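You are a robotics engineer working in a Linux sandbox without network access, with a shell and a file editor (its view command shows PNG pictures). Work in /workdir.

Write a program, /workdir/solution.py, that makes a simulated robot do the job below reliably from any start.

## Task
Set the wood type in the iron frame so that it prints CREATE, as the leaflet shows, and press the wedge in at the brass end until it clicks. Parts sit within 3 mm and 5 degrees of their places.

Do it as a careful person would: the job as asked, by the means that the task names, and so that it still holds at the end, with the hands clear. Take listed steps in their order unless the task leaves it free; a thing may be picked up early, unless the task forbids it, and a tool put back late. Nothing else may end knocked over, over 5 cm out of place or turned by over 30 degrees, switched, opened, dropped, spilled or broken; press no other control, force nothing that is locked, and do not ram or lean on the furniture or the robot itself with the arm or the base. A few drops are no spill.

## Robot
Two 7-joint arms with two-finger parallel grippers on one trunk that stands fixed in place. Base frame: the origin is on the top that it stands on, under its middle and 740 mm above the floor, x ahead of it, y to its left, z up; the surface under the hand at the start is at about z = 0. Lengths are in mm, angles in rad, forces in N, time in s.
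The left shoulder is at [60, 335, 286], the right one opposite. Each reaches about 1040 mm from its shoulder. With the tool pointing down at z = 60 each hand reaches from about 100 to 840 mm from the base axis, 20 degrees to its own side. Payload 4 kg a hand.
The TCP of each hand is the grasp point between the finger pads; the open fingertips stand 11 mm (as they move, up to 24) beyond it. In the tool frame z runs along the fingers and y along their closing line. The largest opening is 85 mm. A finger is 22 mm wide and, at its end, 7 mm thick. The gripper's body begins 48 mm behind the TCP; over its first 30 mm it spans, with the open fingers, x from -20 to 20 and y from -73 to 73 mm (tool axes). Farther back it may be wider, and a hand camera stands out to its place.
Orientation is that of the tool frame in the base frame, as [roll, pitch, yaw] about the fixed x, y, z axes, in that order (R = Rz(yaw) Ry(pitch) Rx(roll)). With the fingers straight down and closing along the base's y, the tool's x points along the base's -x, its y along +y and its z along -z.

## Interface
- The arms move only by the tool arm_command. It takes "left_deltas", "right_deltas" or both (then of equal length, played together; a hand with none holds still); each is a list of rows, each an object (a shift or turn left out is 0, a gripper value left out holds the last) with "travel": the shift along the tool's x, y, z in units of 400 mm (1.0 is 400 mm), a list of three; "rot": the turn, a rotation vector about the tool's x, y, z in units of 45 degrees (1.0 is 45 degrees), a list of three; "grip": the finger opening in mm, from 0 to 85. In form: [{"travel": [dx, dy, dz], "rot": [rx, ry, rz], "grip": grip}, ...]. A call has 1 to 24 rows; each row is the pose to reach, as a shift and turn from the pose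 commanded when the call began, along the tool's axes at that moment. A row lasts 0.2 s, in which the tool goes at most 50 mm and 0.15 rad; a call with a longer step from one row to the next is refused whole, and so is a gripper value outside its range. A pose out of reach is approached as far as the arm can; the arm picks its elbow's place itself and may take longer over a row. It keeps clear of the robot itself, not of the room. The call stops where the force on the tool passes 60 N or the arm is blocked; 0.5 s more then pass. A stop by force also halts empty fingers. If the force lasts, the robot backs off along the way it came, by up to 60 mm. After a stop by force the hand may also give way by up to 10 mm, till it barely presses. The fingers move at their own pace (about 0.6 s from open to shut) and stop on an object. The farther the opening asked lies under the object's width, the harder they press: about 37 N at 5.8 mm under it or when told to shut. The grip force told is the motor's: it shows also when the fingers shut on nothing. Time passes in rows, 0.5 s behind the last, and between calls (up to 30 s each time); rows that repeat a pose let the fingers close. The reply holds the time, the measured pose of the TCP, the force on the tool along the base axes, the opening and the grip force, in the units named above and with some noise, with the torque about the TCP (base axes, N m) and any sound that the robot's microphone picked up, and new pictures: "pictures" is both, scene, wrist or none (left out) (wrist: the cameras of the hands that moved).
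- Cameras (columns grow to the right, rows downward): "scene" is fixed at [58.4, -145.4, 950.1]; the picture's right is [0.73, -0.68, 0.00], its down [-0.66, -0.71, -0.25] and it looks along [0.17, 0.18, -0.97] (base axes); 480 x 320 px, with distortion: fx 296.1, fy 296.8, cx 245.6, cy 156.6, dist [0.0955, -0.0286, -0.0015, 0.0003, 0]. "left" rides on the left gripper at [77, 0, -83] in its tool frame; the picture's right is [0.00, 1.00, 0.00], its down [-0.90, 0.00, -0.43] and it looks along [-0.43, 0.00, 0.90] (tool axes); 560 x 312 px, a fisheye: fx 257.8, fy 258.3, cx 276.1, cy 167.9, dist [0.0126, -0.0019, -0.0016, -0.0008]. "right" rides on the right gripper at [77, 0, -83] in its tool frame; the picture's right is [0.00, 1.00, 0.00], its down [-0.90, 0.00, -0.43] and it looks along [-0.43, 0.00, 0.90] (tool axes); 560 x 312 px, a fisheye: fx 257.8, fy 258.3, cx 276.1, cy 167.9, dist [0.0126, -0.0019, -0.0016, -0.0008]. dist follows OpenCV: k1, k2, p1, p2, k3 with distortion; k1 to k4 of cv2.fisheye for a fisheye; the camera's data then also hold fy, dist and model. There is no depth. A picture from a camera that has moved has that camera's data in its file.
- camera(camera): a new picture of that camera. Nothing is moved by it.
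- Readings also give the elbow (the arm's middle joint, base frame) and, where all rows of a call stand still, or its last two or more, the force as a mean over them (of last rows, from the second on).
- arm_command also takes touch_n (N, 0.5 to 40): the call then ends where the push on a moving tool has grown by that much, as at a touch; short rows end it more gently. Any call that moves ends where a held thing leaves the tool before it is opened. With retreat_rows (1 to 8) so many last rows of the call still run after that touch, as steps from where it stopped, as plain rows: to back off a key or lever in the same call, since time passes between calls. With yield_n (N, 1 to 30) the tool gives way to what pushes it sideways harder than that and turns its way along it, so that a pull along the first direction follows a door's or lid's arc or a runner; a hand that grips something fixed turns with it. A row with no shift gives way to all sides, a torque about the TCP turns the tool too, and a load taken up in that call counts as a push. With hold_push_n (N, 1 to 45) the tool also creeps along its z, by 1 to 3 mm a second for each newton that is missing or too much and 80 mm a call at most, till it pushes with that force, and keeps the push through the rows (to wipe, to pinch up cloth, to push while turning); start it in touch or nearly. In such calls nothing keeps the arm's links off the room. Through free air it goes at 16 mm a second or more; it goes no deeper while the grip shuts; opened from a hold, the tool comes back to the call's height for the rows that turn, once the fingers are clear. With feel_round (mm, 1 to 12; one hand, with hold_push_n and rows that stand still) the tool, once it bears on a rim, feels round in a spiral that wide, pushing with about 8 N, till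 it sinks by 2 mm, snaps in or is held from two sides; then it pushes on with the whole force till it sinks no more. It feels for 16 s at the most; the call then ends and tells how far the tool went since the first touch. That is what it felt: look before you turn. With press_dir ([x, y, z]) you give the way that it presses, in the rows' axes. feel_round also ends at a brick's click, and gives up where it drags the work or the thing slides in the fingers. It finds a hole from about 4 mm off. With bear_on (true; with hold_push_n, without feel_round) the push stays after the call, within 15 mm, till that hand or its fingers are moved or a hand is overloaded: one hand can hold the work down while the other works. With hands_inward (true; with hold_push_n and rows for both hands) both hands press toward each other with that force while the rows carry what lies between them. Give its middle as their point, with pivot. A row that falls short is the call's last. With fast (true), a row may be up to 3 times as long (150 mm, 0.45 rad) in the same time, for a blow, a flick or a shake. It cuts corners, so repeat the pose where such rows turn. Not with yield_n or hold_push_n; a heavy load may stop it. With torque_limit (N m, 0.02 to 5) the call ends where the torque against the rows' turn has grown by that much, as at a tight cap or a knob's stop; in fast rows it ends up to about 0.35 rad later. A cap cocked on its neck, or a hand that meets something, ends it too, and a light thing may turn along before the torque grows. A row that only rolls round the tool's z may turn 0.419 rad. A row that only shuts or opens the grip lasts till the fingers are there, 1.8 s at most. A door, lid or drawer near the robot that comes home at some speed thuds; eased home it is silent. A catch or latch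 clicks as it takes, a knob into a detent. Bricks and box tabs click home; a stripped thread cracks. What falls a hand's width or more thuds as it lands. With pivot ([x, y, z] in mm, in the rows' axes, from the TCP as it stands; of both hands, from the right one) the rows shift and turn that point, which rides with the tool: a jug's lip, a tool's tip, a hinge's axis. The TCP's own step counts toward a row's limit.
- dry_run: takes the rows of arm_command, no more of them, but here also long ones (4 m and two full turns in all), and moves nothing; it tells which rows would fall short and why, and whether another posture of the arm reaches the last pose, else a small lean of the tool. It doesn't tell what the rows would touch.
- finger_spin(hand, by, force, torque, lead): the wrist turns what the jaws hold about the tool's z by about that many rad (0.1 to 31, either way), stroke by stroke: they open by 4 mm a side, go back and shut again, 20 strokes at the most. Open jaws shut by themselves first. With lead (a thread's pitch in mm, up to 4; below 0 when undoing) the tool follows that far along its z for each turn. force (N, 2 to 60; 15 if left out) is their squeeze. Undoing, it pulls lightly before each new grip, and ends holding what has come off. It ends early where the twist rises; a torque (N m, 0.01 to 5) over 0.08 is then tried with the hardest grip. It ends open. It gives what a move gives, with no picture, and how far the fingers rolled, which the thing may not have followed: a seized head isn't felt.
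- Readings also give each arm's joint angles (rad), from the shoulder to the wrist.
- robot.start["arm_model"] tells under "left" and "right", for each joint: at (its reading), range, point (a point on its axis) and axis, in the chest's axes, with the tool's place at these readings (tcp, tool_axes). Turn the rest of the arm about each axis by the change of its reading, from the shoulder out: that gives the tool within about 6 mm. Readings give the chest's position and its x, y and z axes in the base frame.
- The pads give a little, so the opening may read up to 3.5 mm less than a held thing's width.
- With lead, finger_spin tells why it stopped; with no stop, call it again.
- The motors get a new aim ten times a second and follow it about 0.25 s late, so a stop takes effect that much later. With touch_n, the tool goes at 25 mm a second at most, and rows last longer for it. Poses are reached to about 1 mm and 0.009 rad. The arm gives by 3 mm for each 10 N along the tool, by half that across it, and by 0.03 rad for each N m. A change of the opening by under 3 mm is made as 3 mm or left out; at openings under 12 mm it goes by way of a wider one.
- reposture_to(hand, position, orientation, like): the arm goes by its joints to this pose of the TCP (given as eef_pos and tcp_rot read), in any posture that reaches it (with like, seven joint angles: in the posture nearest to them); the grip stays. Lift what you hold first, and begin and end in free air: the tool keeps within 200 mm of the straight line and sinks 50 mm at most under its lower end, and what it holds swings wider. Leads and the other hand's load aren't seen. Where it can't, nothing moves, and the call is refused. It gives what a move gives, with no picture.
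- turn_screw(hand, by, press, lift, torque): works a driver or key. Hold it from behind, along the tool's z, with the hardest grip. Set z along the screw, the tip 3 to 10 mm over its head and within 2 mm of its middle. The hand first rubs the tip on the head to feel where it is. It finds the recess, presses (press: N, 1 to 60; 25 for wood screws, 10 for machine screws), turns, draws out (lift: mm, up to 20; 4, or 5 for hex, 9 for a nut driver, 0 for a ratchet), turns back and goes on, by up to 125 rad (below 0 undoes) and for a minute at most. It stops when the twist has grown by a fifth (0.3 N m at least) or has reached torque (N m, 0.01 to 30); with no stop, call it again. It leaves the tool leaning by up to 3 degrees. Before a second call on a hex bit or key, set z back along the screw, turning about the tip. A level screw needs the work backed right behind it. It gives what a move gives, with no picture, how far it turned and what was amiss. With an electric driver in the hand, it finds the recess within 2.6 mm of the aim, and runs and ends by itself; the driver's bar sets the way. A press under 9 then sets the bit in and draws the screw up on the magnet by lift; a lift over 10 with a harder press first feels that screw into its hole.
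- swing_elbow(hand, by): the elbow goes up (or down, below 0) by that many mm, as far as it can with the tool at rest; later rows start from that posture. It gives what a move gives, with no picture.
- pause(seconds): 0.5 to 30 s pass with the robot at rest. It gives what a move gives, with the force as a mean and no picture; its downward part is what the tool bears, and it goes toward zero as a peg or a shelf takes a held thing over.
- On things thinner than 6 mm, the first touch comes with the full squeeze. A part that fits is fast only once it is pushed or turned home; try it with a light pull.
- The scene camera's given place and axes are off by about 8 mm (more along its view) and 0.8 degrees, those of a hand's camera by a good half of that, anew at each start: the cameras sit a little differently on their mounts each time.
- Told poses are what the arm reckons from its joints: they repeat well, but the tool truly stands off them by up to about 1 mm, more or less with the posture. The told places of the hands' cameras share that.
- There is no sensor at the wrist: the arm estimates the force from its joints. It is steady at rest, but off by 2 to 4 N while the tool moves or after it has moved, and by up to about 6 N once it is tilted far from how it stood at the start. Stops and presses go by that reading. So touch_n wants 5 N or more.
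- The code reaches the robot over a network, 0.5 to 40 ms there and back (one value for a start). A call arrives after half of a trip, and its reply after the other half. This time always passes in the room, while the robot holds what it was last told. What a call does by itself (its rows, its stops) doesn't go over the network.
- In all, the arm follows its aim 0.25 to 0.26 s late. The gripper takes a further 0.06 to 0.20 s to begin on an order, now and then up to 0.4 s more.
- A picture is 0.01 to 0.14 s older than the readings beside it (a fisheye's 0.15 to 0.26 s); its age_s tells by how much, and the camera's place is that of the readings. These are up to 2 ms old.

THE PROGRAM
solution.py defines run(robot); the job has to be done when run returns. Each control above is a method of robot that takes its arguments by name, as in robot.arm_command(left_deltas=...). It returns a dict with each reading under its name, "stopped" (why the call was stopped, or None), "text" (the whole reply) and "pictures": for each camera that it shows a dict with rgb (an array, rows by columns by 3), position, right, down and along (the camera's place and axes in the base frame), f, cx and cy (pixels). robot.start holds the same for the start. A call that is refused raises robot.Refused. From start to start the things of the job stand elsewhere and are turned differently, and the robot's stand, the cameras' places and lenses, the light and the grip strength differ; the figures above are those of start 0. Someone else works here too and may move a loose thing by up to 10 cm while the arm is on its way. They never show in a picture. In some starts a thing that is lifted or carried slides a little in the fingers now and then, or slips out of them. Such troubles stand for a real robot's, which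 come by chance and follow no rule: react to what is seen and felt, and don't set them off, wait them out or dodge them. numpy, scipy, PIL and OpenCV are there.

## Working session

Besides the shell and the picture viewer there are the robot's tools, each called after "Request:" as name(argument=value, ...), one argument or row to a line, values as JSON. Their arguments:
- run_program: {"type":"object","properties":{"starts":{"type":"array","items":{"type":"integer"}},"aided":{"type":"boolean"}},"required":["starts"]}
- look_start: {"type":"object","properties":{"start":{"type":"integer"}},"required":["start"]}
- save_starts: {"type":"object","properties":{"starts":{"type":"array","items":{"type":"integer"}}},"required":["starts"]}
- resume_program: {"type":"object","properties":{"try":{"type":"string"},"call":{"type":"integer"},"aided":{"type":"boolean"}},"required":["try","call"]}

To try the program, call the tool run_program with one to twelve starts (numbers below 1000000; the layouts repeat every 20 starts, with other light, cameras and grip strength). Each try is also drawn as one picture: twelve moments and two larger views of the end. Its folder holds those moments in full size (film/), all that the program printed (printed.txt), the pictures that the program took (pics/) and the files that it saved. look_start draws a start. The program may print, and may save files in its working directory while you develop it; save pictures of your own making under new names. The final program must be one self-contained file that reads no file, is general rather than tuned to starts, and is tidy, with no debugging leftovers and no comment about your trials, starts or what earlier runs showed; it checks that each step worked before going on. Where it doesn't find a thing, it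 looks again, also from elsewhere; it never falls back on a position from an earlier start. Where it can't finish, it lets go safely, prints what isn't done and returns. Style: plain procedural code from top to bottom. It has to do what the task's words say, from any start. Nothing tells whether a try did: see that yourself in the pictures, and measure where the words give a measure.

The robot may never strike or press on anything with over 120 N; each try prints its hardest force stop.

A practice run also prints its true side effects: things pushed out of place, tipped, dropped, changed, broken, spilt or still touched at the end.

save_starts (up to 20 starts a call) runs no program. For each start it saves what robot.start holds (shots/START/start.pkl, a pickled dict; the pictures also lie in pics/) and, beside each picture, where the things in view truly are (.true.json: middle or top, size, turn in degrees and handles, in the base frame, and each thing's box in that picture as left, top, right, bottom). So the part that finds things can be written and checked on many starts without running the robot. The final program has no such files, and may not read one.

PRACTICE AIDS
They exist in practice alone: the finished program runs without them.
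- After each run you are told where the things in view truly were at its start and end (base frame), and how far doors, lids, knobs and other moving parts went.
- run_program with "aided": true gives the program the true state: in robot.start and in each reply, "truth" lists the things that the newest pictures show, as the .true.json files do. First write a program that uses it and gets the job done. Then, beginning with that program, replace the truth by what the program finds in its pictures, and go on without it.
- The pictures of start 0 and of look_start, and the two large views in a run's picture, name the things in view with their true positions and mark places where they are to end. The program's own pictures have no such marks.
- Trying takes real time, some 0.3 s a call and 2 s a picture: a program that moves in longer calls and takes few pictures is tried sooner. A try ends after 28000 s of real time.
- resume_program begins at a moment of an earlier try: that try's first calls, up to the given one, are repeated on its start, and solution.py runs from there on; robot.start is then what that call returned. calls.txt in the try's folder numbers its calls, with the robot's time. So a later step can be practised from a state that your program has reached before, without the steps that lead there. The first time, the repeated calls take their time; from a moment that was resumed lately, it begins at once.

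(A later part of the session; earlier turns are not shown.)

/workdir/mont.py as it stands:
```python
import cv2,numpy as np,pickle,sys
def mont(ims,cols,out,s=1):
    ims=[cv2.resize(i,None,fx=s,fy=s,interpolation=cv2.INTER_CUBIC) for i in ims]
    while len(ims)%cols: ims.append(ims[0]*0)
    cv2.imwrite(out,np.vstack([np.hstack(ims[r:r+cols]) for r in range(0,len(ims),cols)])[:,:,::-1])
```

Request:
run_program(
  starts=[4,9],
  aided=true,
)

```text
start 4: the program ran to its end; ended at 439 s after 314 calls; force stops 0; side effects: none; picture: runs/007_start4/film.png
truly, at the start (base frame, mm): iron type frame middle [278.0, 43.0, 9.0], turned -142.0 degrees; letter c block middle [272.0, -120.0, 17.0], turned -88.0 degrees; letter r block middle [364.0, 211.0, 17.0], turned -95.0 degrees; letter e block middle [276.0, 274.0, 17.0], turned 5.0 degrees; letter a block middle [284.0, 203.0, 17.0], turned -81.0 degrees; letter t block middle [350.0, -128.0, 17.0], turned 78.0 degrees; letter e block middle [268.0, -192.0, 17.0], turned -106.0 degrees; flower block middle [358.0, 283.0, 17.0], turned -70.0 degrees; red wedge middle [346.0, -200.0, 16.0], turned -86.0 degrees; word stamp leaflet middle [605.0, -34.0, 133.0], turned -92.0 degrees; wedge tray middle [326.0, -194.0, 6.0], turned -94.0 degrees; letter n block middle [261.0, -261.0, 17.0], turned -85.0 degrees; letter tray middle [338.0, 279.0, 6.0], turned -85.0 degrees; letter k block middle [277.0, 345.0, 17.0], turned -92.0 degrees
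truly, at the end (base frame, mm): iron type frame middle [278.0, 43.0, 9.0], turned -142.0 degrees; letter c block middle [396.0, -222.0, 17.0], turned 113.0 degrees; letter r block middle [411.0, 339.0, 19.0], turned -87.0 degrees; letter e block middle [407.0, -147.0, 22.0], turned 56.0 degrees; letter a block middle [266.0, 385.0, 20.0], turned -85.0 degrees; letter t block middle [222.0, -110.0, 22.0], turned 176.0 degrees; letter e block middle [251.0, 21.0, 24.0], turned 130.0 degrees; flower block middle [421.0, 233.0, 22.0], turned 171.0 degrees; red wedge middle [308.0, -51.0, 7.0], turned -69.0 degrees; letter tray middle [338.0, 279.0, 6.0], turned -85.0 degrees; wedge tray middle [326.0, -194.0, 6.0], turned -94.0 degrees; letter k block middle [277.0, 344.0, 17.0], turned -92.0 degrees; word stamp leaflet middle [605.0, -34.0, 133.0], turned -92.0 degrees; letter n block middle [261.0, -261.0, 17.0], turned -85.0 degrees; pink t-shirt middle [315.0, 607.0, 22.0], its own corners (two of the hem, then the upper outer ends) [[338.0, 556.0, 3.0], [309.0, 611.0, 2.0], [377.0, 639.0, 1.0], [200.0, 563.0, 2.0]], the middle of its top edge [280.0, 652.0, 2.0], 22% lying open
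9, -0.372, 0.756, -0.126]
   {'name': 'letter t block', 'centre': [222.0, -110.0, 22.0], 'size': [24.0, 32.0, 23.0], 'yaw': 176.0, 'tilt': 95, 'foot_top_z': [5.0, 38.0]}
    dry: l row 9, 10 (row 9: the arm would meet the robot's body; short by 8.0 mm and 0.663 rad; another posture of the a
ER frame left [ 268.  -192.    15.     1.3    0. ] [234.1   5.2  48.    0.6   0. ]
   32.0 32.0 [158.1, 145.9, 651.0] [1.107, 0.518, 0.045, 2.093, -0.049, 0.532, 1.525]
   {'name': 'letter e block', 'centre': [251.0, 21.0, 24.0], 'size': [22.0, 32.0, 23.0], 'yaw': 130.0, 'tilt': 90, 'foot_top_z': [8.0, 40.0]}
    dry: l row 6, 7 (row 6: the arm would meet the robot's body; short by 0.0 mm and 0.262 rad; another posture of the ar
A onblock right [284.  203.   15.    1.7   0. ] [286.  343.4  48.   -1.1   0. ]
   32.0 32.0 [241.0, 32.0, 402.1] [1.124, 1.3, -0.698, 0.454, 0.67, 1.484, 0.675]
   {'name': 'letter a block', 'centre': [266.0, 385.0, 20.0], 'size': [27.0, 32.0, 23.0], 'yaw': -85.0, 'tilt': 157, 'foot_top_z': [4.0, 37.0]}
pictures 61 cpu 4
.......................................................................................................................................................................................................................................................................................................................................................................................................................................................................................................................................................................................................................................................................................................................................................................................................................................................................................................................................................................................................................................................................................................................................................................................................................................................................................................................................................................................................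...................................................................................................

start 9: the program ran to its end; ended at 208 s after 233 calls; force stops 4, the hardest at 83 N; side effects: pressed on the robot itself with the arm or base; picture: runs/007_start9/film.png
truly, at the start (base frame, mm): iron type frame middle [253.0, 11.0, 9.0], turned -180.0 degrees; letter c block middle [241.0, -178.0, 17.0], turned -85.0 degrees; letter r block middle [314.0, 231.0, 17.0], turned -97.0 degrees; letter e block middle [229.0, 296.0, 17.0], turned 3.0 degrees; letter a block middle [234.0, 224.0, 17.0], turned -83.0 degrees; letter t block middle [319.0, -182.0, 17.0], turned 81.0 degrees; letter e block middle [241.0, -250.0, 17.0], turned -103.0 degrees; flower block middle [310.0, 303.0, 17.0], turned -72.0 degrees; red wedge middle [319.0, -254.0, 16.0], turned -83.0 degrees; word stamp leaflet middle [546.0, -52.0, 133.0], turned -90.0 degrees; letter tray middle [290.0, 299.0, 6.0], turned -87.0 degrees; wedge tray middle [299.0, -249.0, 6.0], turned -91.0 degrees; letter n block middle [238.0, -320.0, 17.0], turned -82.0 degrees; letter k block middle [231.0, 366.0, 17.0], turned -94.0 degrees
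truly, at the end (base frame, mm): iron type frame middle [253.0, 11.0, 9.0], turned -180.0 degrees; letter c block middle [257.0, 67.0, 12.0], turned -152.0 degrees; letter r block middle [361.0, -164.0, 17.0], turned 119.0 degrees; letter e block middle [229.0, 296.0, 17.0], turned 3.0 degrees; letter a block middle [234.0, 224.0, 17.0], turned -83.0 degrees; letter t block middle [319.0, -182.0, 17.0], turned 81.0 degrees; letter e block middle [241.0, -250.0, 17.0], turned -103.0 degrees; flower block middle [310.0, 303.0, 17.0], turned -72.0 degrees; red wedge middle [319.0, -254.0, 16.0], turned -83.0 degrees; letter tray middle [290.0, 299.0, 6.0], turned -87.0 degrees; letter k block middle [231.0, 366.0, 17.0], turned -94.0 degrees; word stamp leaflet middle [546.0, -52.0, 133.0], turned -90.0 degrees; pink t-shirt middle [265.0, 557.0, 22.0], its own corners (two of the hem, then the upper outer ends) [[288.0, 507.0, 3.0], [259.0, 561.0, 2.0], [327.0, 590.0, 1.0], [150.0, 513.0, 2.0]], the middle of its top edge [230.0, 602.0, 2.0], 22% lying open; wedge tray middle [299.0, -249.0, 6.0], turned -91.0 degrees
 rad; no clear p
    dry: l row 2, 3, 4, 5 (row 2: the arm would meet the robot's body; short by 5.0 mm and 0.052 rad; no clear posture re
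    dry: l row 1, 2, 3, 4, 5, 6, 7, 8 (row 1: joint 4 at its end (1 is at the shoulder); short by 34.0 mm and 0.419 rad; 
    dry: l row 1, 2, 3, 4 (row 1: joint 4 at its end (1 is at the shoulder); short by 49.0 mm and 0.384 rad; no clear pos
    dry: l row 1, 2, 3, 4 (row 1: joint 4 at its end (1 is at the shoulder); short by 36.0 mm and 0.157 rad; no clear pos
    dry: l row 1, 2, 3, 4, 5, 6, 7 (row 1: joint 4 at its end (1 is at the shoulder); short by 31.0 mm and 0.384 rad; no 
    dry: l row 1, 2, 3, 4, 5, 6, 7 (row 1: the arm would meet the robot's body; short by 18.0 mm and 0.332 rad; no clear 
    > ['right'] stopped in row 4 (left hand): the arm was blocked (hand on the other arm);  None [[279.7, 159.8, 135.3]] [[3.1, -4.6, -2.0]]
    > ['right'] stopped in row 1 (left hand): the arm was blocked (hand on the other arm);  None [[281.2, 158.1, 134.8]] [[0.2, -3.2, -0.9]]
pictures 32 cpu 3
..........................................................................................................................................................................................................................................................................................................................................................................................................................................................................................................................................................................................................................................................................................................................................................................................................................................................................................................................................................................................................................................................................................................................................................................................................................................................................................................................................................................................................................................................................................................
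```

```bash
cd /workdir && ls -la && cat p1_core.py
```

```text
total 112
drwxr-xr-x  7 agent agent  4096 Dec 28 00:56 .
drwxr-xr-x 22 root  root   4096 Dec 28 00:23 ..
-rw-r--r--  1 agent agent  2018 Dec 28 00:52 colstat.py
-rw-r--r--  1 agent agent  1433 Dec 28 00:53 dev.py
-rw-r--r--  1 agent agent  3549 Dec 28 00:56 gather.py
-rw-r--r--  1 agent agent  1646 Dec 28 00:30 lib0.py
-rw-r--r--  1 agent agent   291 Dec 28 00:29 mont.py
-rw-r--r--  1 agent agent 10558 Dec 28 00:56 p1_core.py
-rw-r--r--  1 agent agent  7313 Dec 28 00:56 p3_motion.py
drwxr-xr-x  2 agent agent  4096 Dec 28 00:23 pics
-rw-r--r--  1 agent agent  7824 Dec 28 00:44 proto.py
drwxr-xr-x 14 agent agent  4096 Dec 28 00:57 runs
-rw-r--r--  1 agent agent  1423 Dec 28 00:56 shim.py
drwxr-xr-x 22 agent agent  4096 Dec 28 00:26 shots
-rw-r--r--  1 agent agent 22843 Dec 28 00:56 solution.py
drwxr-xr-x  3 agent agent  4096 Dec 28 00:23 start0
-rw-r--r--  1 agent agent   911 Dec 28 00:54 t1.py
drwxr-xr-x  2 agent agent  4096 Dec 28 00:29 tmp
-rw-r--r--  1 agent agent   898 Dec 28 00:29 vis.py
"""Sets the wood type CREATE in the iron frame and presses the wedge home.

Lengths are in mm and angles in rad. The frame's own x runs from its brass end to its iron end; a block's
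own x runs along the line of type and its y towards the top of its letter.
"""
import itertools
import math

import cv2
import numpy as np
from scipy.spatial.transform import Rotation

PI = math.pi
UP = np.array([0.0, 0.0, 1.0])
SIDE = {'left': 1, 'right': -1}
OTHER = {'left': 'right', 'right': 'left'}

# The parts.
LINE = ['C', 'R', 'E', 'A', 'T', 'E', 'flower', 'wedge']
SIZE = {'C': (24, 32, 21), 'R': (26, 32, 21), 'E': (22, 32, 21), 'A': (27, 32, 21), 'T': (24, 32, 21),
        'N': (29, 32, 21), 'K': (28, 32, 21), 'flower': (20, 32, 21), 'wedge': (14, 31, 21),
        'frame': (198, 50, 18)}
TRAY_FLOOR = 6.0
POCKET_FLOOR = 8.0
POCKET_END = 91.0
RIM = 18.0

# The robot: shoulders, and how far the fingertips lie beyond the TCP and the wrist behind it.
SHOULDER = {'left': np.array([60.0, 335.0, 286.0]), 'right': np.array([60.0, -335.0, 286.0])}
TIP = 23.3
WRIST = 309.5

# What is known during a run.
readings, aims, mounts, table_colours, scene = {}, {}, {}, {}, {}
parked, sounds = set(), []


# ---------------------------------------------------------------- geometry

def wrap(angle):
    return (angle + PI) % (2 * PI) - PI


def turn(vector):
    return cv2.Rodrigues(np.asarray(vector, float))[0]


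def heading(yaw):
    return np.array([math.cos(yaw), math.sin(yaw), 0.0])


def make_body(name, pos, rot):
    return {'name': name, 'size': np.array(SIZE[name], float), 'pos': np.array(pos, float), 'rot': rot}


def yaw_of(body):
    return math.atan2(body['rot'][1, 0], body['rot'][0, 0])


def to_base(body, points):
    return body['pos'] + np.asarray(points, float) @ body['rot'].T


def to_own(body, points):
    return (np.asarray(points, float) - body['pos']) @ body['rot']


# ---------------------------------------------------------------- pictures

def make_view(hand, picture, tool, opening):
    rgb = picture['rgb'].astype(np.float32)
    view = {key: picture[key] for key in ('f', 'fy', 'cx', 'cy', 'dist')}
    view.update(hand=hand, tool=tool, opening=opening, told=np.array(picture['position'], float),
                axes=np.array([picture['right'], picture['down'], picture['along']], float))
    mounts.setdefault(hand, np.zeros(6))
    if hand not in table_colours:
        table_colours[hand] = table_colour(rgb)
    view['rgb'] = cv2.GaussianBlur(rgb / table_colours[hand], (0, 0), 0.6)
    return view


def table_colour(rgb):
    """The colour of the wooden top: what is both bright and warm in a picture from high up."""
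    pixels = cv2.GaussianBlur(rgb, (0, 0), 2)[:200, 80:-80].reshape(-1, 3) + 1
    pixels = pixels[pixels[:, 1] > np.percentile(pixels[:, 1], 45)]
    warm = pixels[:, 0] / pixels[:, 2]
    return np.median(pixels[warm > np.percentile(warm, 40)], axis=0).astype(np.float32)


def brightness(rgb):
    return rgb @ np.array([0.3, 0.6, 0.1], np.float32)


def warmth(rgb):
    """About 0 on the top, 0.3 on the type's wood and -0.3 on grey things."""
    return np.log((rgb[..., 0] + 0.03) / (rgb[..., 2] + 0.03))


def redness(rgb):
    return np.log((rgb[..., 0] + 0.03) / (rgb[..., 1] + 0.03))


def eye_of(view):
    return view['told'] + mounts[view['hand']][:3] @ view['axes']


def project(view, points):
    mount = mounts[view['hand']]
    seen = ((points - view['told']) @ view['axes'].T - mount[:3]) @ turn(mount[3:])
    radius = np.hypot(seen[..., 0], seen[..., 1]) + 1e-9
    angle = np.arctan2(radius, seen[..., 2])
    scale = angle * np.polyval([*view['dist'][3::-1], 1.0], angle ** 2) / radius
    return np.stack([view['cx'] + view['f'] * seen[..., 0] * scale,
                     view['cy'] + view['fy'] * seen[..., 1] * scale], axis=-1)


def colours_at(view, pixels):
    pixels = pixels.astype(np.float32)
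    return cv2.remap(view['rgb'], pixels[..., 0], pixels[..., 1], cv2.INTER_LINEAR, borderMode=cv2.BORDER_REPLICATE)


def in_sight(view, points, blockers=()):
    """Which points lie within the picture and behind neither the fingers nor the given bodies."""
    height, width = view['rgb'].shape[:2]
    pixels = project(view, points)
    clear = (pixels[..., 1] > 2) & (pixels[..., 1] < height - 3) & (pixels[..., 0] > 2) & (pixels[..., 0] < width - 3)
    clear &= np.hypot(pixels[..., 0] - view['cx'], pixels[..., 1] - view['cy']) < 272
    eye = to_own(view['tool'], eye_of(view))
    rays = to_own(view['tool'], points) - eye
    tip = np.interp(view['opening'], [0, 32, 50, 85], [TIP + 0.6, TIP, TIP - 2.3, 11])
    for x in (12, 6, 0, -6, -12):
        share = (x - eye[0]) / np.minimum(rays[..., 0], -1e-6)
        aside = np.abs(eye[1] + share * rays[..., 1]) - view['opening'] / 2
        back = tip - eye[2] - share * rays[..., 2]
        clear &= ~((share < 1) & (back > -2) & (aside > -1 - 2 * (back > 30)) & (aside < 12 + 6 * np.maximum(back - 20, 0)))
    for body in blockers:
        eye = to_own(body, eye_of(view))
        rays = to_own(body, points) - eye + 1e-9
        low, high = (-body['size'] / 2 - 1.5 - eye) / rays, (body['size'] / 2 + 1.5 - eye) / rays
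        enter, leave = np.minimum(low, high).max(-1), np.maximum(low, high).min(-1)
        clear &= ~((enter < leave) & (enter < 1) & (leave > 0))
    return clear


def level_grid(middle, half, pitch):
    """Points of a level plane: columns go along x and rows along y."""
    xs, ys = (np.arange(-(h // pitch), h // pitch + 1) * pitch for h in half)
    x, y = np.meshgrid(xs, ys)
    return np.stack([x, y, np.zeros(x.shape)], axis=-1) + middle


# ---------------------------------------------------------------- fitting a box to its edges

def box_edges(body, eye):
    """Points on the edges that face the eye, each edge's direction, and whether it is part of the outline."""
    half, eye = body['size'] / 2, to_own(body, eye)
    points, ways, outline = [], [], []
    for axis, sign_a, sign_b in itertools.product(range(3), (-1, 1), (-1, 1)):
        a, b = (axis + 1) % 3, (axis + 2) % 3
        facing = [(sign * eye[k] - half[k]) / np.linalg.norm(eye) for sign, k in ((sign_a, a), (sign_b, b))]
        if max(facing) <= 0 or (min(facing) > 0 and (min(facing) < 0.15 or body['name'] == 'frame')):
            continue
        count = int(min(2 * half[axis] / 2, 40))
        edge = np.zeros((count, 3))
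        edge[:, axis] = np.linspace(1.5 - half[axis], half[axis] - 1.5, count)
        edge[:, a], edge[:, b] = sign_a * half[a], sign_b * half[b]
        points.append(edge)
        ways.append(np.tile(np.eye(3)[axis], (count, 1)))
        outline.append(np.full(count, min(facing) <= 0))
    return np.vstack(points), np.vstack(ways), np.concatenate(outline)


def match_edges(view, body, reach, blockers):
    """Looks across each visible edge point for the step in colour that the body should make there."""
    own, ways, outline = box_edges(body, eye_of(view))
    keep = in_sight(view, to_base(body, own), blockers)
    own, ways, outline = own[keep], ways[keep], outline[keep]
    if not len(own):
        return own, np.zeros((0, 2)), np.zeros((0, 2)), 0
    pixels = project(view, to_base(body, own))
    along = project(view, to_base(body, own + 0.1 * ways)) - pixels
    along /= np.linalg.norm(along, axis=1, keepdims=True) + 1e-9
    normals = along[:, ::-1] * [1, -1]
    normals *= np.sign(np.sum(normals * (pixels - project(view, to_base(body, own * np.abs(ways)))), axis=1))[:, None]
    steps = np.arange(-reach - 2.5, reach + 2.6, 0.5)
    lines = pixels[:, None] + steps[None, :, None] * normals[:, None]
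    profile = sum(colours_at(view, lines + shift * along[:, None]) for shift in (-1, 0, 1)) / 3
    inside, outside = profile[:, :-8], profile[:, 8:]
    slope = np.linalg.norm(profile[:, 5:-3] - profile[:, 3:-5], axis=-1) / (brightness(profile[:, 4:-4]) + 1)
    if body['name'] == 'frame':
        brass = (own[:, :1] < -90) & (np.abs(own[:, 1:2]) < 19)
        fitting = np.where(brass, (warmth(inside) > warmth(outside) + 0.2) & (warmth(outside) > -0.12),
                           brightness(outside) > 1.2 * brightness(inside))
    else:
        tint = redness if body['name'] == 'wedge' else warmth
        fitting = np.where(outline[:, None], tint(inside) > tint(outside) + 0.07,
                           np.minimum(tint(inside), tint(outside)) > 0.1)
    left, middle, right = slope[:, :-2], slope[:, 1:-1], slope[:, 2:]
    peaks = (middle >= left) & (middle > right) & (middle > 0.012) & fitting[:, 1:-1]
    score = peaks * np.sqrt(middle) * np.exp(-(steps[5:-5] / reach) ** 2)
    rows = np.flatnonzero(score.max(axis=1) > 0)
    best = score.argmax(axis=1)[rows]
    left, middle, right = left[rows, best], middle[rows, best], right[rows, best]
    offset = steps[5:-5][best] + 0.25 * (right - left) / (2 * middle - left - right)
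    return own[rows], pixels[rows] + offset[:, None] * normals[rows], normals[rows], len(own)


def fit_body(body, views, doubt, reaches, axes=np.eye(3), blockers=(), calibrate=False):
    """Moves the body onto its edges in the views. doubt: how far it may be off, as shifts and turns along axes.

    With calibrate, the mount of the views' camera is fitted too. The result's 'match' is the share of edge
    points that agree with the pictures.
    """
    hand = views[0]['hand']
    mount = mounts[hand].copy()
    doubt = np.array([*doubt, *([6, 6, 6, 0.02, 0.02, 0.02] if calibrate else [0] * 6)], float)
    free = np.eye(12)[doubt > 0] * doubt

    def moved(x):
        change = x @ free
        mounts[hand] = mount + change[6:]
        return dict(body, pos=body['pos'] + axes @ change[:3], rot=turn(axes @ change[3:6]) @ body['rot'])

    def misses(x):
        now = moved(x)
        return np.concatenate([np.sum((project(view, to_base(now, own)) - pixels) * normals, axis=1)
                               for view, (own, pixels, normals, _) in zip(views, matches)])

    x = np.zeros(len(free))
    for reach in reaches:
        matches = [match_edges(view, moved(x), reach, blockers) for view in views]
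        for _ in range(3):
            miss = misses(x)
            slopes = np.stack([misses(x + 1e-3 * unit) - miss for unit in np.eye(len(x))], axis=1) / 1e-3
            weighted = slopes.T / (1 + (miss / (0.4 * reach)) ** 2) ** 2
            x -= np.linalg.solve(weighted @ slopes + np.eye(len(x)), weighted @ miss + x)
    agreeing = np.sum(np.exp(-(misses(x) / (0.6 * reaches[-1])) ** 2))
    return dict(moved(x), match=agreeing / max(sum(match[3] for match in matches), 20))
```

```bash
cd /workdir && cat p3_motion.py && cat gather.py && cat shim.py && cat dev.py
```

```text
# ---------------------------------------------------------------- moving the arms
# A stance is [x, y, z, yaw, lean]: the place of the fingertips, the heading that the hand's camera looks in
# (counted on through full turns), and the lean about the closing line (above 0 the camera rises).

def note(reply):
    readings.update({key: value for key, value in reply.items() if key.startswith(('left_', 'right_'))})
    return reply


def opening(hand):
    return readings[hand + '_grip_width']


def tool_now(hand):
    return {'pos': np.array(readings[hand + '_eef_pos'], float),
            'rot': Rotation.from_euler('xyz', readings[hand + '_tcp_rot']).as_matrix()}


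def tool_at(stance):
    rot = turn(UP * stance[3]) @ turn([0, stance[4] + PI, 0])
    return {'pos': stance[:3] - TIP * rot[:, 2], 'rot': rot}


def stance_of(tool, near_yaw):
    yaw = math.atan2(-tool['rot'][0, 1], tool['rot'][1, 1])
    lean = math.atan2(-tool['rot'][:, 2] @ heading(yaw), -tool['rot'][2, 2])
    return np.array([*to_base(tool, [0, 0, TIP]), near_yaw + wrap(yaw - near_yaw), lean])


def stance_now(hand):
    return stance_of(aims[hand], aims[hand]['yaw'])


def bearing(hand, place):
    return math.atan2(place[1] - SHOULDER[hand][1], place[0] - SHOULDER[hand][0])


def stances_along(hand, way, step, swing):
    stances = [stance_now(hand)]
    for goal in way:
        start, change = stances[-1], goal - stances[-1]
        count = math.ceil(max(np.linalg.norm(change[:3]) / step + TIP * abs(change[4]) / step,
                              np.linalg.norm(change[3:]) / swing, 1))
        stances += [start + change * (i + 1) / count for i in range(count)]
    return stances[1:]


def rows_for(hand, stances):
    aim = aims[hand]
    return [{'travel': (to_own(aim, tool['pos']) / 400).tolist(),
             'rot': (Rotation.from_matrix(aim['rot'].T @ tool['rot']).as_rotvec() / (PI / 4)).tolist()}
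            for tool in map(tool_at, stances)]


def move(robot, hand, goal, step=40.0, grip=None, **options):
    """Moves in a straight line to a stance and tells whether the hand got there.

    Rows count from the commanded pose, which isn't told: it is reckoned here and trimmed by the readings.
    """
    stances = stances_along(hand, [np.array(goal, float)], step, 0.13)
    while stances:
        part, stances = stances[:24], stances[24:]
        rows = [row if grip is None else dict(row, grip=float(grip)) for row in rows_for(hand, part)]
        reply = note(robot.arm_command(**{hand + '_deltas': rows}, **options))
        sounds.append(str(reply.get('heard') or ''))
        asked, now = tool_at(part[-1]), tool_now(hand)
        shift, twist = now['pos'] - asked['pos'], Rotation.from_matrix(now['rot'] @ asked['rot'].T).as_rotvec()
        if reply['stopped'] or np.linalg.norm(shift) > 4 or np.linalg.norm(twist) > 0.04:
            aims[hand] = dict(now, yaw=stance_of(now, part[len(part) // 2][3])[3], count=1)
            return False
        count = min(aims[hand]['count'] + 1, 12)
        aims[hand] = {'pos': asked['pos'] + shift / count, 'rot': turn(twist / count) @ asked['rot'],
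                      'yaw': part[-1][3], 'count': count}
    return True


def set_grip(robot, hand, width):
    note(robot.arm_command(**{hand + '_deltas': [{'grip': float(width)}]}))
    return opening(hand)


def rise(robot, hand, height, step=20.0):
    stance = stance_now(hand)
    if stance[2] >= height - 1:
        return True
    stance[2] = height
    return move(robot, hand, stance, step)


def look(robot, hand):
    note(robot.pause(seconds=0.5))
    picture = robot.camera(camera=hand)['pictures'][hand]
    return make_view(hand, picture, tool_now(hand), opening(hand))


def strain(hand, stance):
    """How awkward a stance is for the arm: 0 where it is at ease, and infinite out of reach."""
    span = np.linalg.norm(to_base(tool_at(stance), [0, 0, -WRIST]) - SHOULDER[hand])
    roll = SIDE[hand] * (stance[3] - bearing(hand, stance))
    if not (248 < span < 730 and -1.3 < roll < 6.8):
        return math.inf
    return max(0, 270 - span, span - 690) / 30 + max(0, 0.5 - roll, roll - 4.6)


def clear_of_leaflet(stance):
    """Whether the fingers, the gripper's body, its camera and the wrist stay in front of the leaning leaflet."""
    points = to_base(tool_at(stance), [[x, y, z] for x, wide, z in ((0, 40, TIP), (-25, 75, -45), (25, 75, -45),
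                                                                    (105, 30, -70), (-55, 55, -WRIST), (55, 55, -WRIST))
                                       for y in (-wide, wide)])
    return bool(np.all((points[:, 0] < scene['leaflet'] - 10 + 0.3 * points[:, 2]) | (points[:, 2] > 300)))


def windings(hand, way):
    """The ways through these stances that differ by full turns of the wrist, each with its strain."""
    ways = [(0.0, [])]
    for i, stance in enumerate(way):
        longer = []
        for cost, chosen in ways:
            last = chosen[-1] if chosen else stance_now(hand)
            yaw = last[3] + wrap(stance[3] - last[3])
            for turns in (0,) if i and abs(yaw - last[3]) < 1e-6 and np.allclose(last[:2], stance[:2], atol=50) else (0, -1, 1):
                wound = np.array([*stance[:3], yaw + 2 * PI * turns, stance[4]])
                longer.append((max(cost, strain(hand, wound)) + 0.02 * abs(turns), chosen + [wound]))
        ways = [entry for entry in longer if entry[0] < math.inf]
    return ways


def choose(robot, options, tries=14):
    """Of the options (cost, hand, way, extra), the cheapest that the arm can follow, as (hand, way, extra)."""
    ranked = sorted(((cost + more + 0.2 * (hand in parked), hand, wound, extra) for cost, hand, way, extra in options
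                     for more, wound in windings(hand, way)), key=lambda option: option[0])
    for _, hand, way, extra in ranked:
        if tries == 0:
            break
        if not all(map(clear_of_leaflet, stances_along(hand, way, 40, 0.3))):
            continue
        tries -= 1
        park(robot, OTHER[hand])
        ladder = (stances_along(hand, way, step, step / 130) for step in (70, 100, 140, 190, 260))
        stances = next((stances for stances in ladder if len(stances) <= 24), None)
        if stances and not robot.dry_run(**{hand + '_deltas': rows_for(hand, stances)}).get(hand + ' hand would fall short'):
            parked.discard(hand)
            return hand, way, extra
    return None


def park(robot, hand):
    """Takes the hand up and out to its own side, where the other arm can pass."""
    if hand in parked:
        return
    rise(robot, hand, 120)
    place = [350, 470 * SIDE[hand], 410]
    move(robot, hand, [*place, bearing(hand, place) + SIDE[hand] * PI / 2, 0], step=48)
    parked.add(hand)


def look_at(robot, place, height, yaws, hands=tuple(SIDE), grip=85):
    """A picture of a place from the fingertips' given height, in the first of the headings that is at ease."""
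    back = 30 - 0.2 * height
    options = [(0.1 * rank, hand, [np.array([*(place + back * heading(yaw))[:2], height, yaw, 0])], None)
               for rank, yaw in enumerate(yaws) for hand in hands]
    chosen = choose(robot, options, tries=6)
    if chosen is None:
        return None
    hand, way, _ = chosen
    move(robot, hand, way[0], grip=grip)
    return look(robot, hand)

NAMES={'iron type frame':'frame','flower block':'flower','red wedge':'wedge',**{f'letter {c.lower()} block':c for c in 'CREATNK'}}
def run(robot):
    note(robot.start)
    for h in SIDE: aims[h]=dict(tool_now(h),yaw=0.,count=1)
    T=robot.start['truth']; scene['leaflet']=[t for t in T if 'leaflet' in t['name']][0]['centre'][0]-110
    for h in SIDE:
        rise(robot,h,330); move(robot,h,[270,170*SIDE[h],330,0,0]); look(robot,h); T=T+robot.truth
    B={}
    for t in T:
        if t['name'] in NAMES: n=NAMES[t['name']]; B[n+('' if n!='E' else 'L' if t['centre'][1]>0 else 'R')]=make_body(n,t['centre'],turn(UP*math.radians(t['yaw'])))
    tr={('left' if t['centre'][1]>0 else 'right'):make_body('frame',t['centre'],turn(UP*math.radians(t['yaw']))) for t in T if 'tray' in t['name']}
    f=B['frame']; a=yaw_of(f)
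    for h in SIDE:
        views=[(a,55,45),(a+PI/2,100,0),(a+PI,55,45),(a-PI/2,100,0)]
        for y,z,s in sorted(views,key=lambda v:(SIDE[h]*(v[0]-bearing(h,f['pos'])))%(2*PI)):
            calib(robot,f['pos']+s*heading(y),z,[y,y+.4,y-.4],[h])
        tray(robot,tr[h]['pos'],190,[SIDE[h]*PI/2,PI,0],[h])
    rng=np.random.default_rng(int(abs(robot.start['pictures']['scene']['position'][0])*10))
    spots=[to_base(tr['left'],[-60,80,0]),to_base(tr['right'],[50,80,0]),to_base(tr['left'],[50,80,0]),to_base(tr['right'],[-50,80,0]),to_base(f,[-30,-62,0]),to_base(f,[40,62,0])]
    jobs=[('R','flip'),('C','flip'),('wedge','flip'),('EL','flipx'),('flower','flipx'),('T','rim'),('ER','frame'),('A','onblock')]
    order=rng.permutation(6)
    for i,(n,kind) in enumerate(jobs):
        b=B[n]; opts=[]; yb=yaw_of(b); p=b['pos']
        spot=spots[order[i]] if i<5 else to_base(tr['right'],[-122+rng.uniform(-6,6),rng.uniform(-80,0),0]) if kind=='rim' else to_base(f,[rng.uniform(-60,60),rng.uniform(-18,18),0]) if kind=='frame' else B['K']['pos']+[*rng.uniform(-14,14,2),0]
        for h in SIDE:
            for fl in (0,PI):
                y=yb+fl+(PI/2 if kind=='flipx' else 0)
                for l1 in ((-.44,-.17) if 'flip' in kind else (0,)):
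                    for y2 in np.arange(8)*PI/4+rng.uniform(0,.7):
                        l2=1.05 if 'flip' in kind else 0
                        z2=27 if 'flip' in kind else 48
                        opts.append((l1+rng.uniform(0,.3),h,[np.array(v) for v in ([*p[:2],80,y,l1],[*p[:2],15,y,l1],[*p[:2],80,y,l1],[*spot[:2],90,y2,l2],[*spot[:2],z2,y2,l2])],None))
        c=choose(robot,opts)
        if not c: print(n,'no plan'); continue
        h,way,_=c; print(n,kind,h,way[1],way[-1])
        move(robot,h,way[0],grip=48); move(robot,h,way[1],step=8,touch_n=12); w=set_grip(robot,h,10); move(robot,h,way[2],step=15); held(robot,h)
        move(robot,h,way[3],step=30); held(robot,h); move(robot,h,way[4],step=8,touch_n=12); print('  ',w,opening(h),readings[h+'_elbow'],readings[h+'_joint angles'])
        set_grip(robot,h,55); rise(robot,h,120); q=stance_now(h); q[4]=0; q[2]=140
        y0=rng.uniform(0,6.28)
        if odd(robot,spot,170,[y0,y0+1.5,y0+3]) is None: continue
        t=min([t for t in robot.truth if NAMES.get(t['name'])==b['name']],key=lambda t:np.linalg.norm(np.array(t['centre'])-spot)); print('  ',t)
        for k in range(3): odd(robot,np.array(t['centre']),65,[y0+2.1*k,y0+2.1*k+.5,y0+2.1*k-.5])
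    for h in SIDE: tray(robot,tr[h]['pos'],190,[SIDE[h]*PI/2,PI,0],[h])
    tray(robot,f['pos'],190,[PI/2,-PI/2,0])
def calib(*a): return look_at(*a)
def tray(*a): return look_at(*a)
def odd(*a): return look_at(*a)
def held(*a): return look(*a)


import pickle, sys, inspect, time
LOG=[]
class Spy:
    def __init__(s,r): s.r=r; s.truth=None
    def __getattr__(s,n):
        f=getattr(s.r,n)
        if n in('start','Refused'): return f
        def g(**k):
            out=f(**k)
            if out.get('truth') and n=='camera': s.truth=out['truth']
            if n=='camera':
                h=k['camera']; t=tool_now(h)
                LOG.append(dict(tag='/'.join(x.function for x in inspect.stack()[2:5]),h=h,pic=out['pictures'][h],pose=(t['pos'],t['rot']),truth=out.get('truth'),grip=opening(h),J=readings[h+'_joint angles'],elbow=readings[h+'_elbow'],mount=mounts.get(h,np.zeros(6)).copy()))
            if n=='dry_run':
                d=out.get('left hand would fall short') or out.get('right hand would fall short')
                if d: print('    dry:',list(k)[0][0],d[:110])
            elif out.get('stopped') or out.get('heard'):
                h=[a for a in SIDE if a+'_deltas' in k or k.get('hand')==a]
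                print('    >',h,str(out.get('stopped'))[:75],out.get('heard'),[out.get(a+'_eef_pos') for a in h],[out.get(a+'_wrist_force') for a in h])
            return out
        return g
_run=run
def run(robot):
    np.set_printoptions(precision=1,suppress=True,linewidth=200)
    try: _run(Spy(robot))
    finally:
        pickle.dump(LOG,open('log.pkl','wb')); print('pictures',len(LOG),'cpu',round(time.process_time())); print('.'*1450)
import pickle,sys,time,glob
from mont import mont
def load(path):
    L=pickle.load(open(path,'rb')); mounts.clear(); table_colours.clear()
    for l in L: l['view']=make_view(l['h'],l['pic'],{'pos':l['pose'][0],'rot':l['pose'][1]},l['grip'])
    return L
NAMES={'iron type frame':'frame','flower block':'flower','red wedge':'wedge',**{f'letter {c.lower()} block':c for c in 'CREATNK'}}
def truths(l):
    out=[]
    for t in l['truth'] or []:
        if t['name'] in NAMES:
            n=NAMES[t['name']]; p=np.array(t['centre'],float)
            if n not in('frame','wedge') and t['tilt']<10: p[2]-=.5
            b=make_body(n,p,turn(UP*math.radians(t['yaw']))); b['tilt']=t['tilt']; b['z']=t['foot_top_z']; out.append(b)
    return out
def draw(view,bodies,s=2,blockers=(),crop=None):
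    im=np.ascontiguousarray(cv2.resize(np.clip(view['rgb']*table_colours[view['hand']],0,255).astype(np.uint8),None,fx=s,fy=s,interpolation=cv2.INTER_CUBIC))
    for b in bodies:
        own,w,o=box_edges(b,eye_of(view)); P=to_base(b,own); ok=in_sight(view,P,blockers)
        for (u,v),k in zip(project(view,P),ok):
            cv2.circle(im,(int((u+.5)*s*16-8),int((v+.5)*s*16-8)),12,(0,255,0) if k else (255,0,255),-1,cv2.LINE_AA,4)
    if crop is not None:
        u,v=project(view,bodies[0]['pos'])*s; im=cv2.getRectSubPix(im,(crop*s,crop*s),(float(u),float(v)))
    return im
np.set_printoptions(precision=2,suppress=True,linewidth=200)
```

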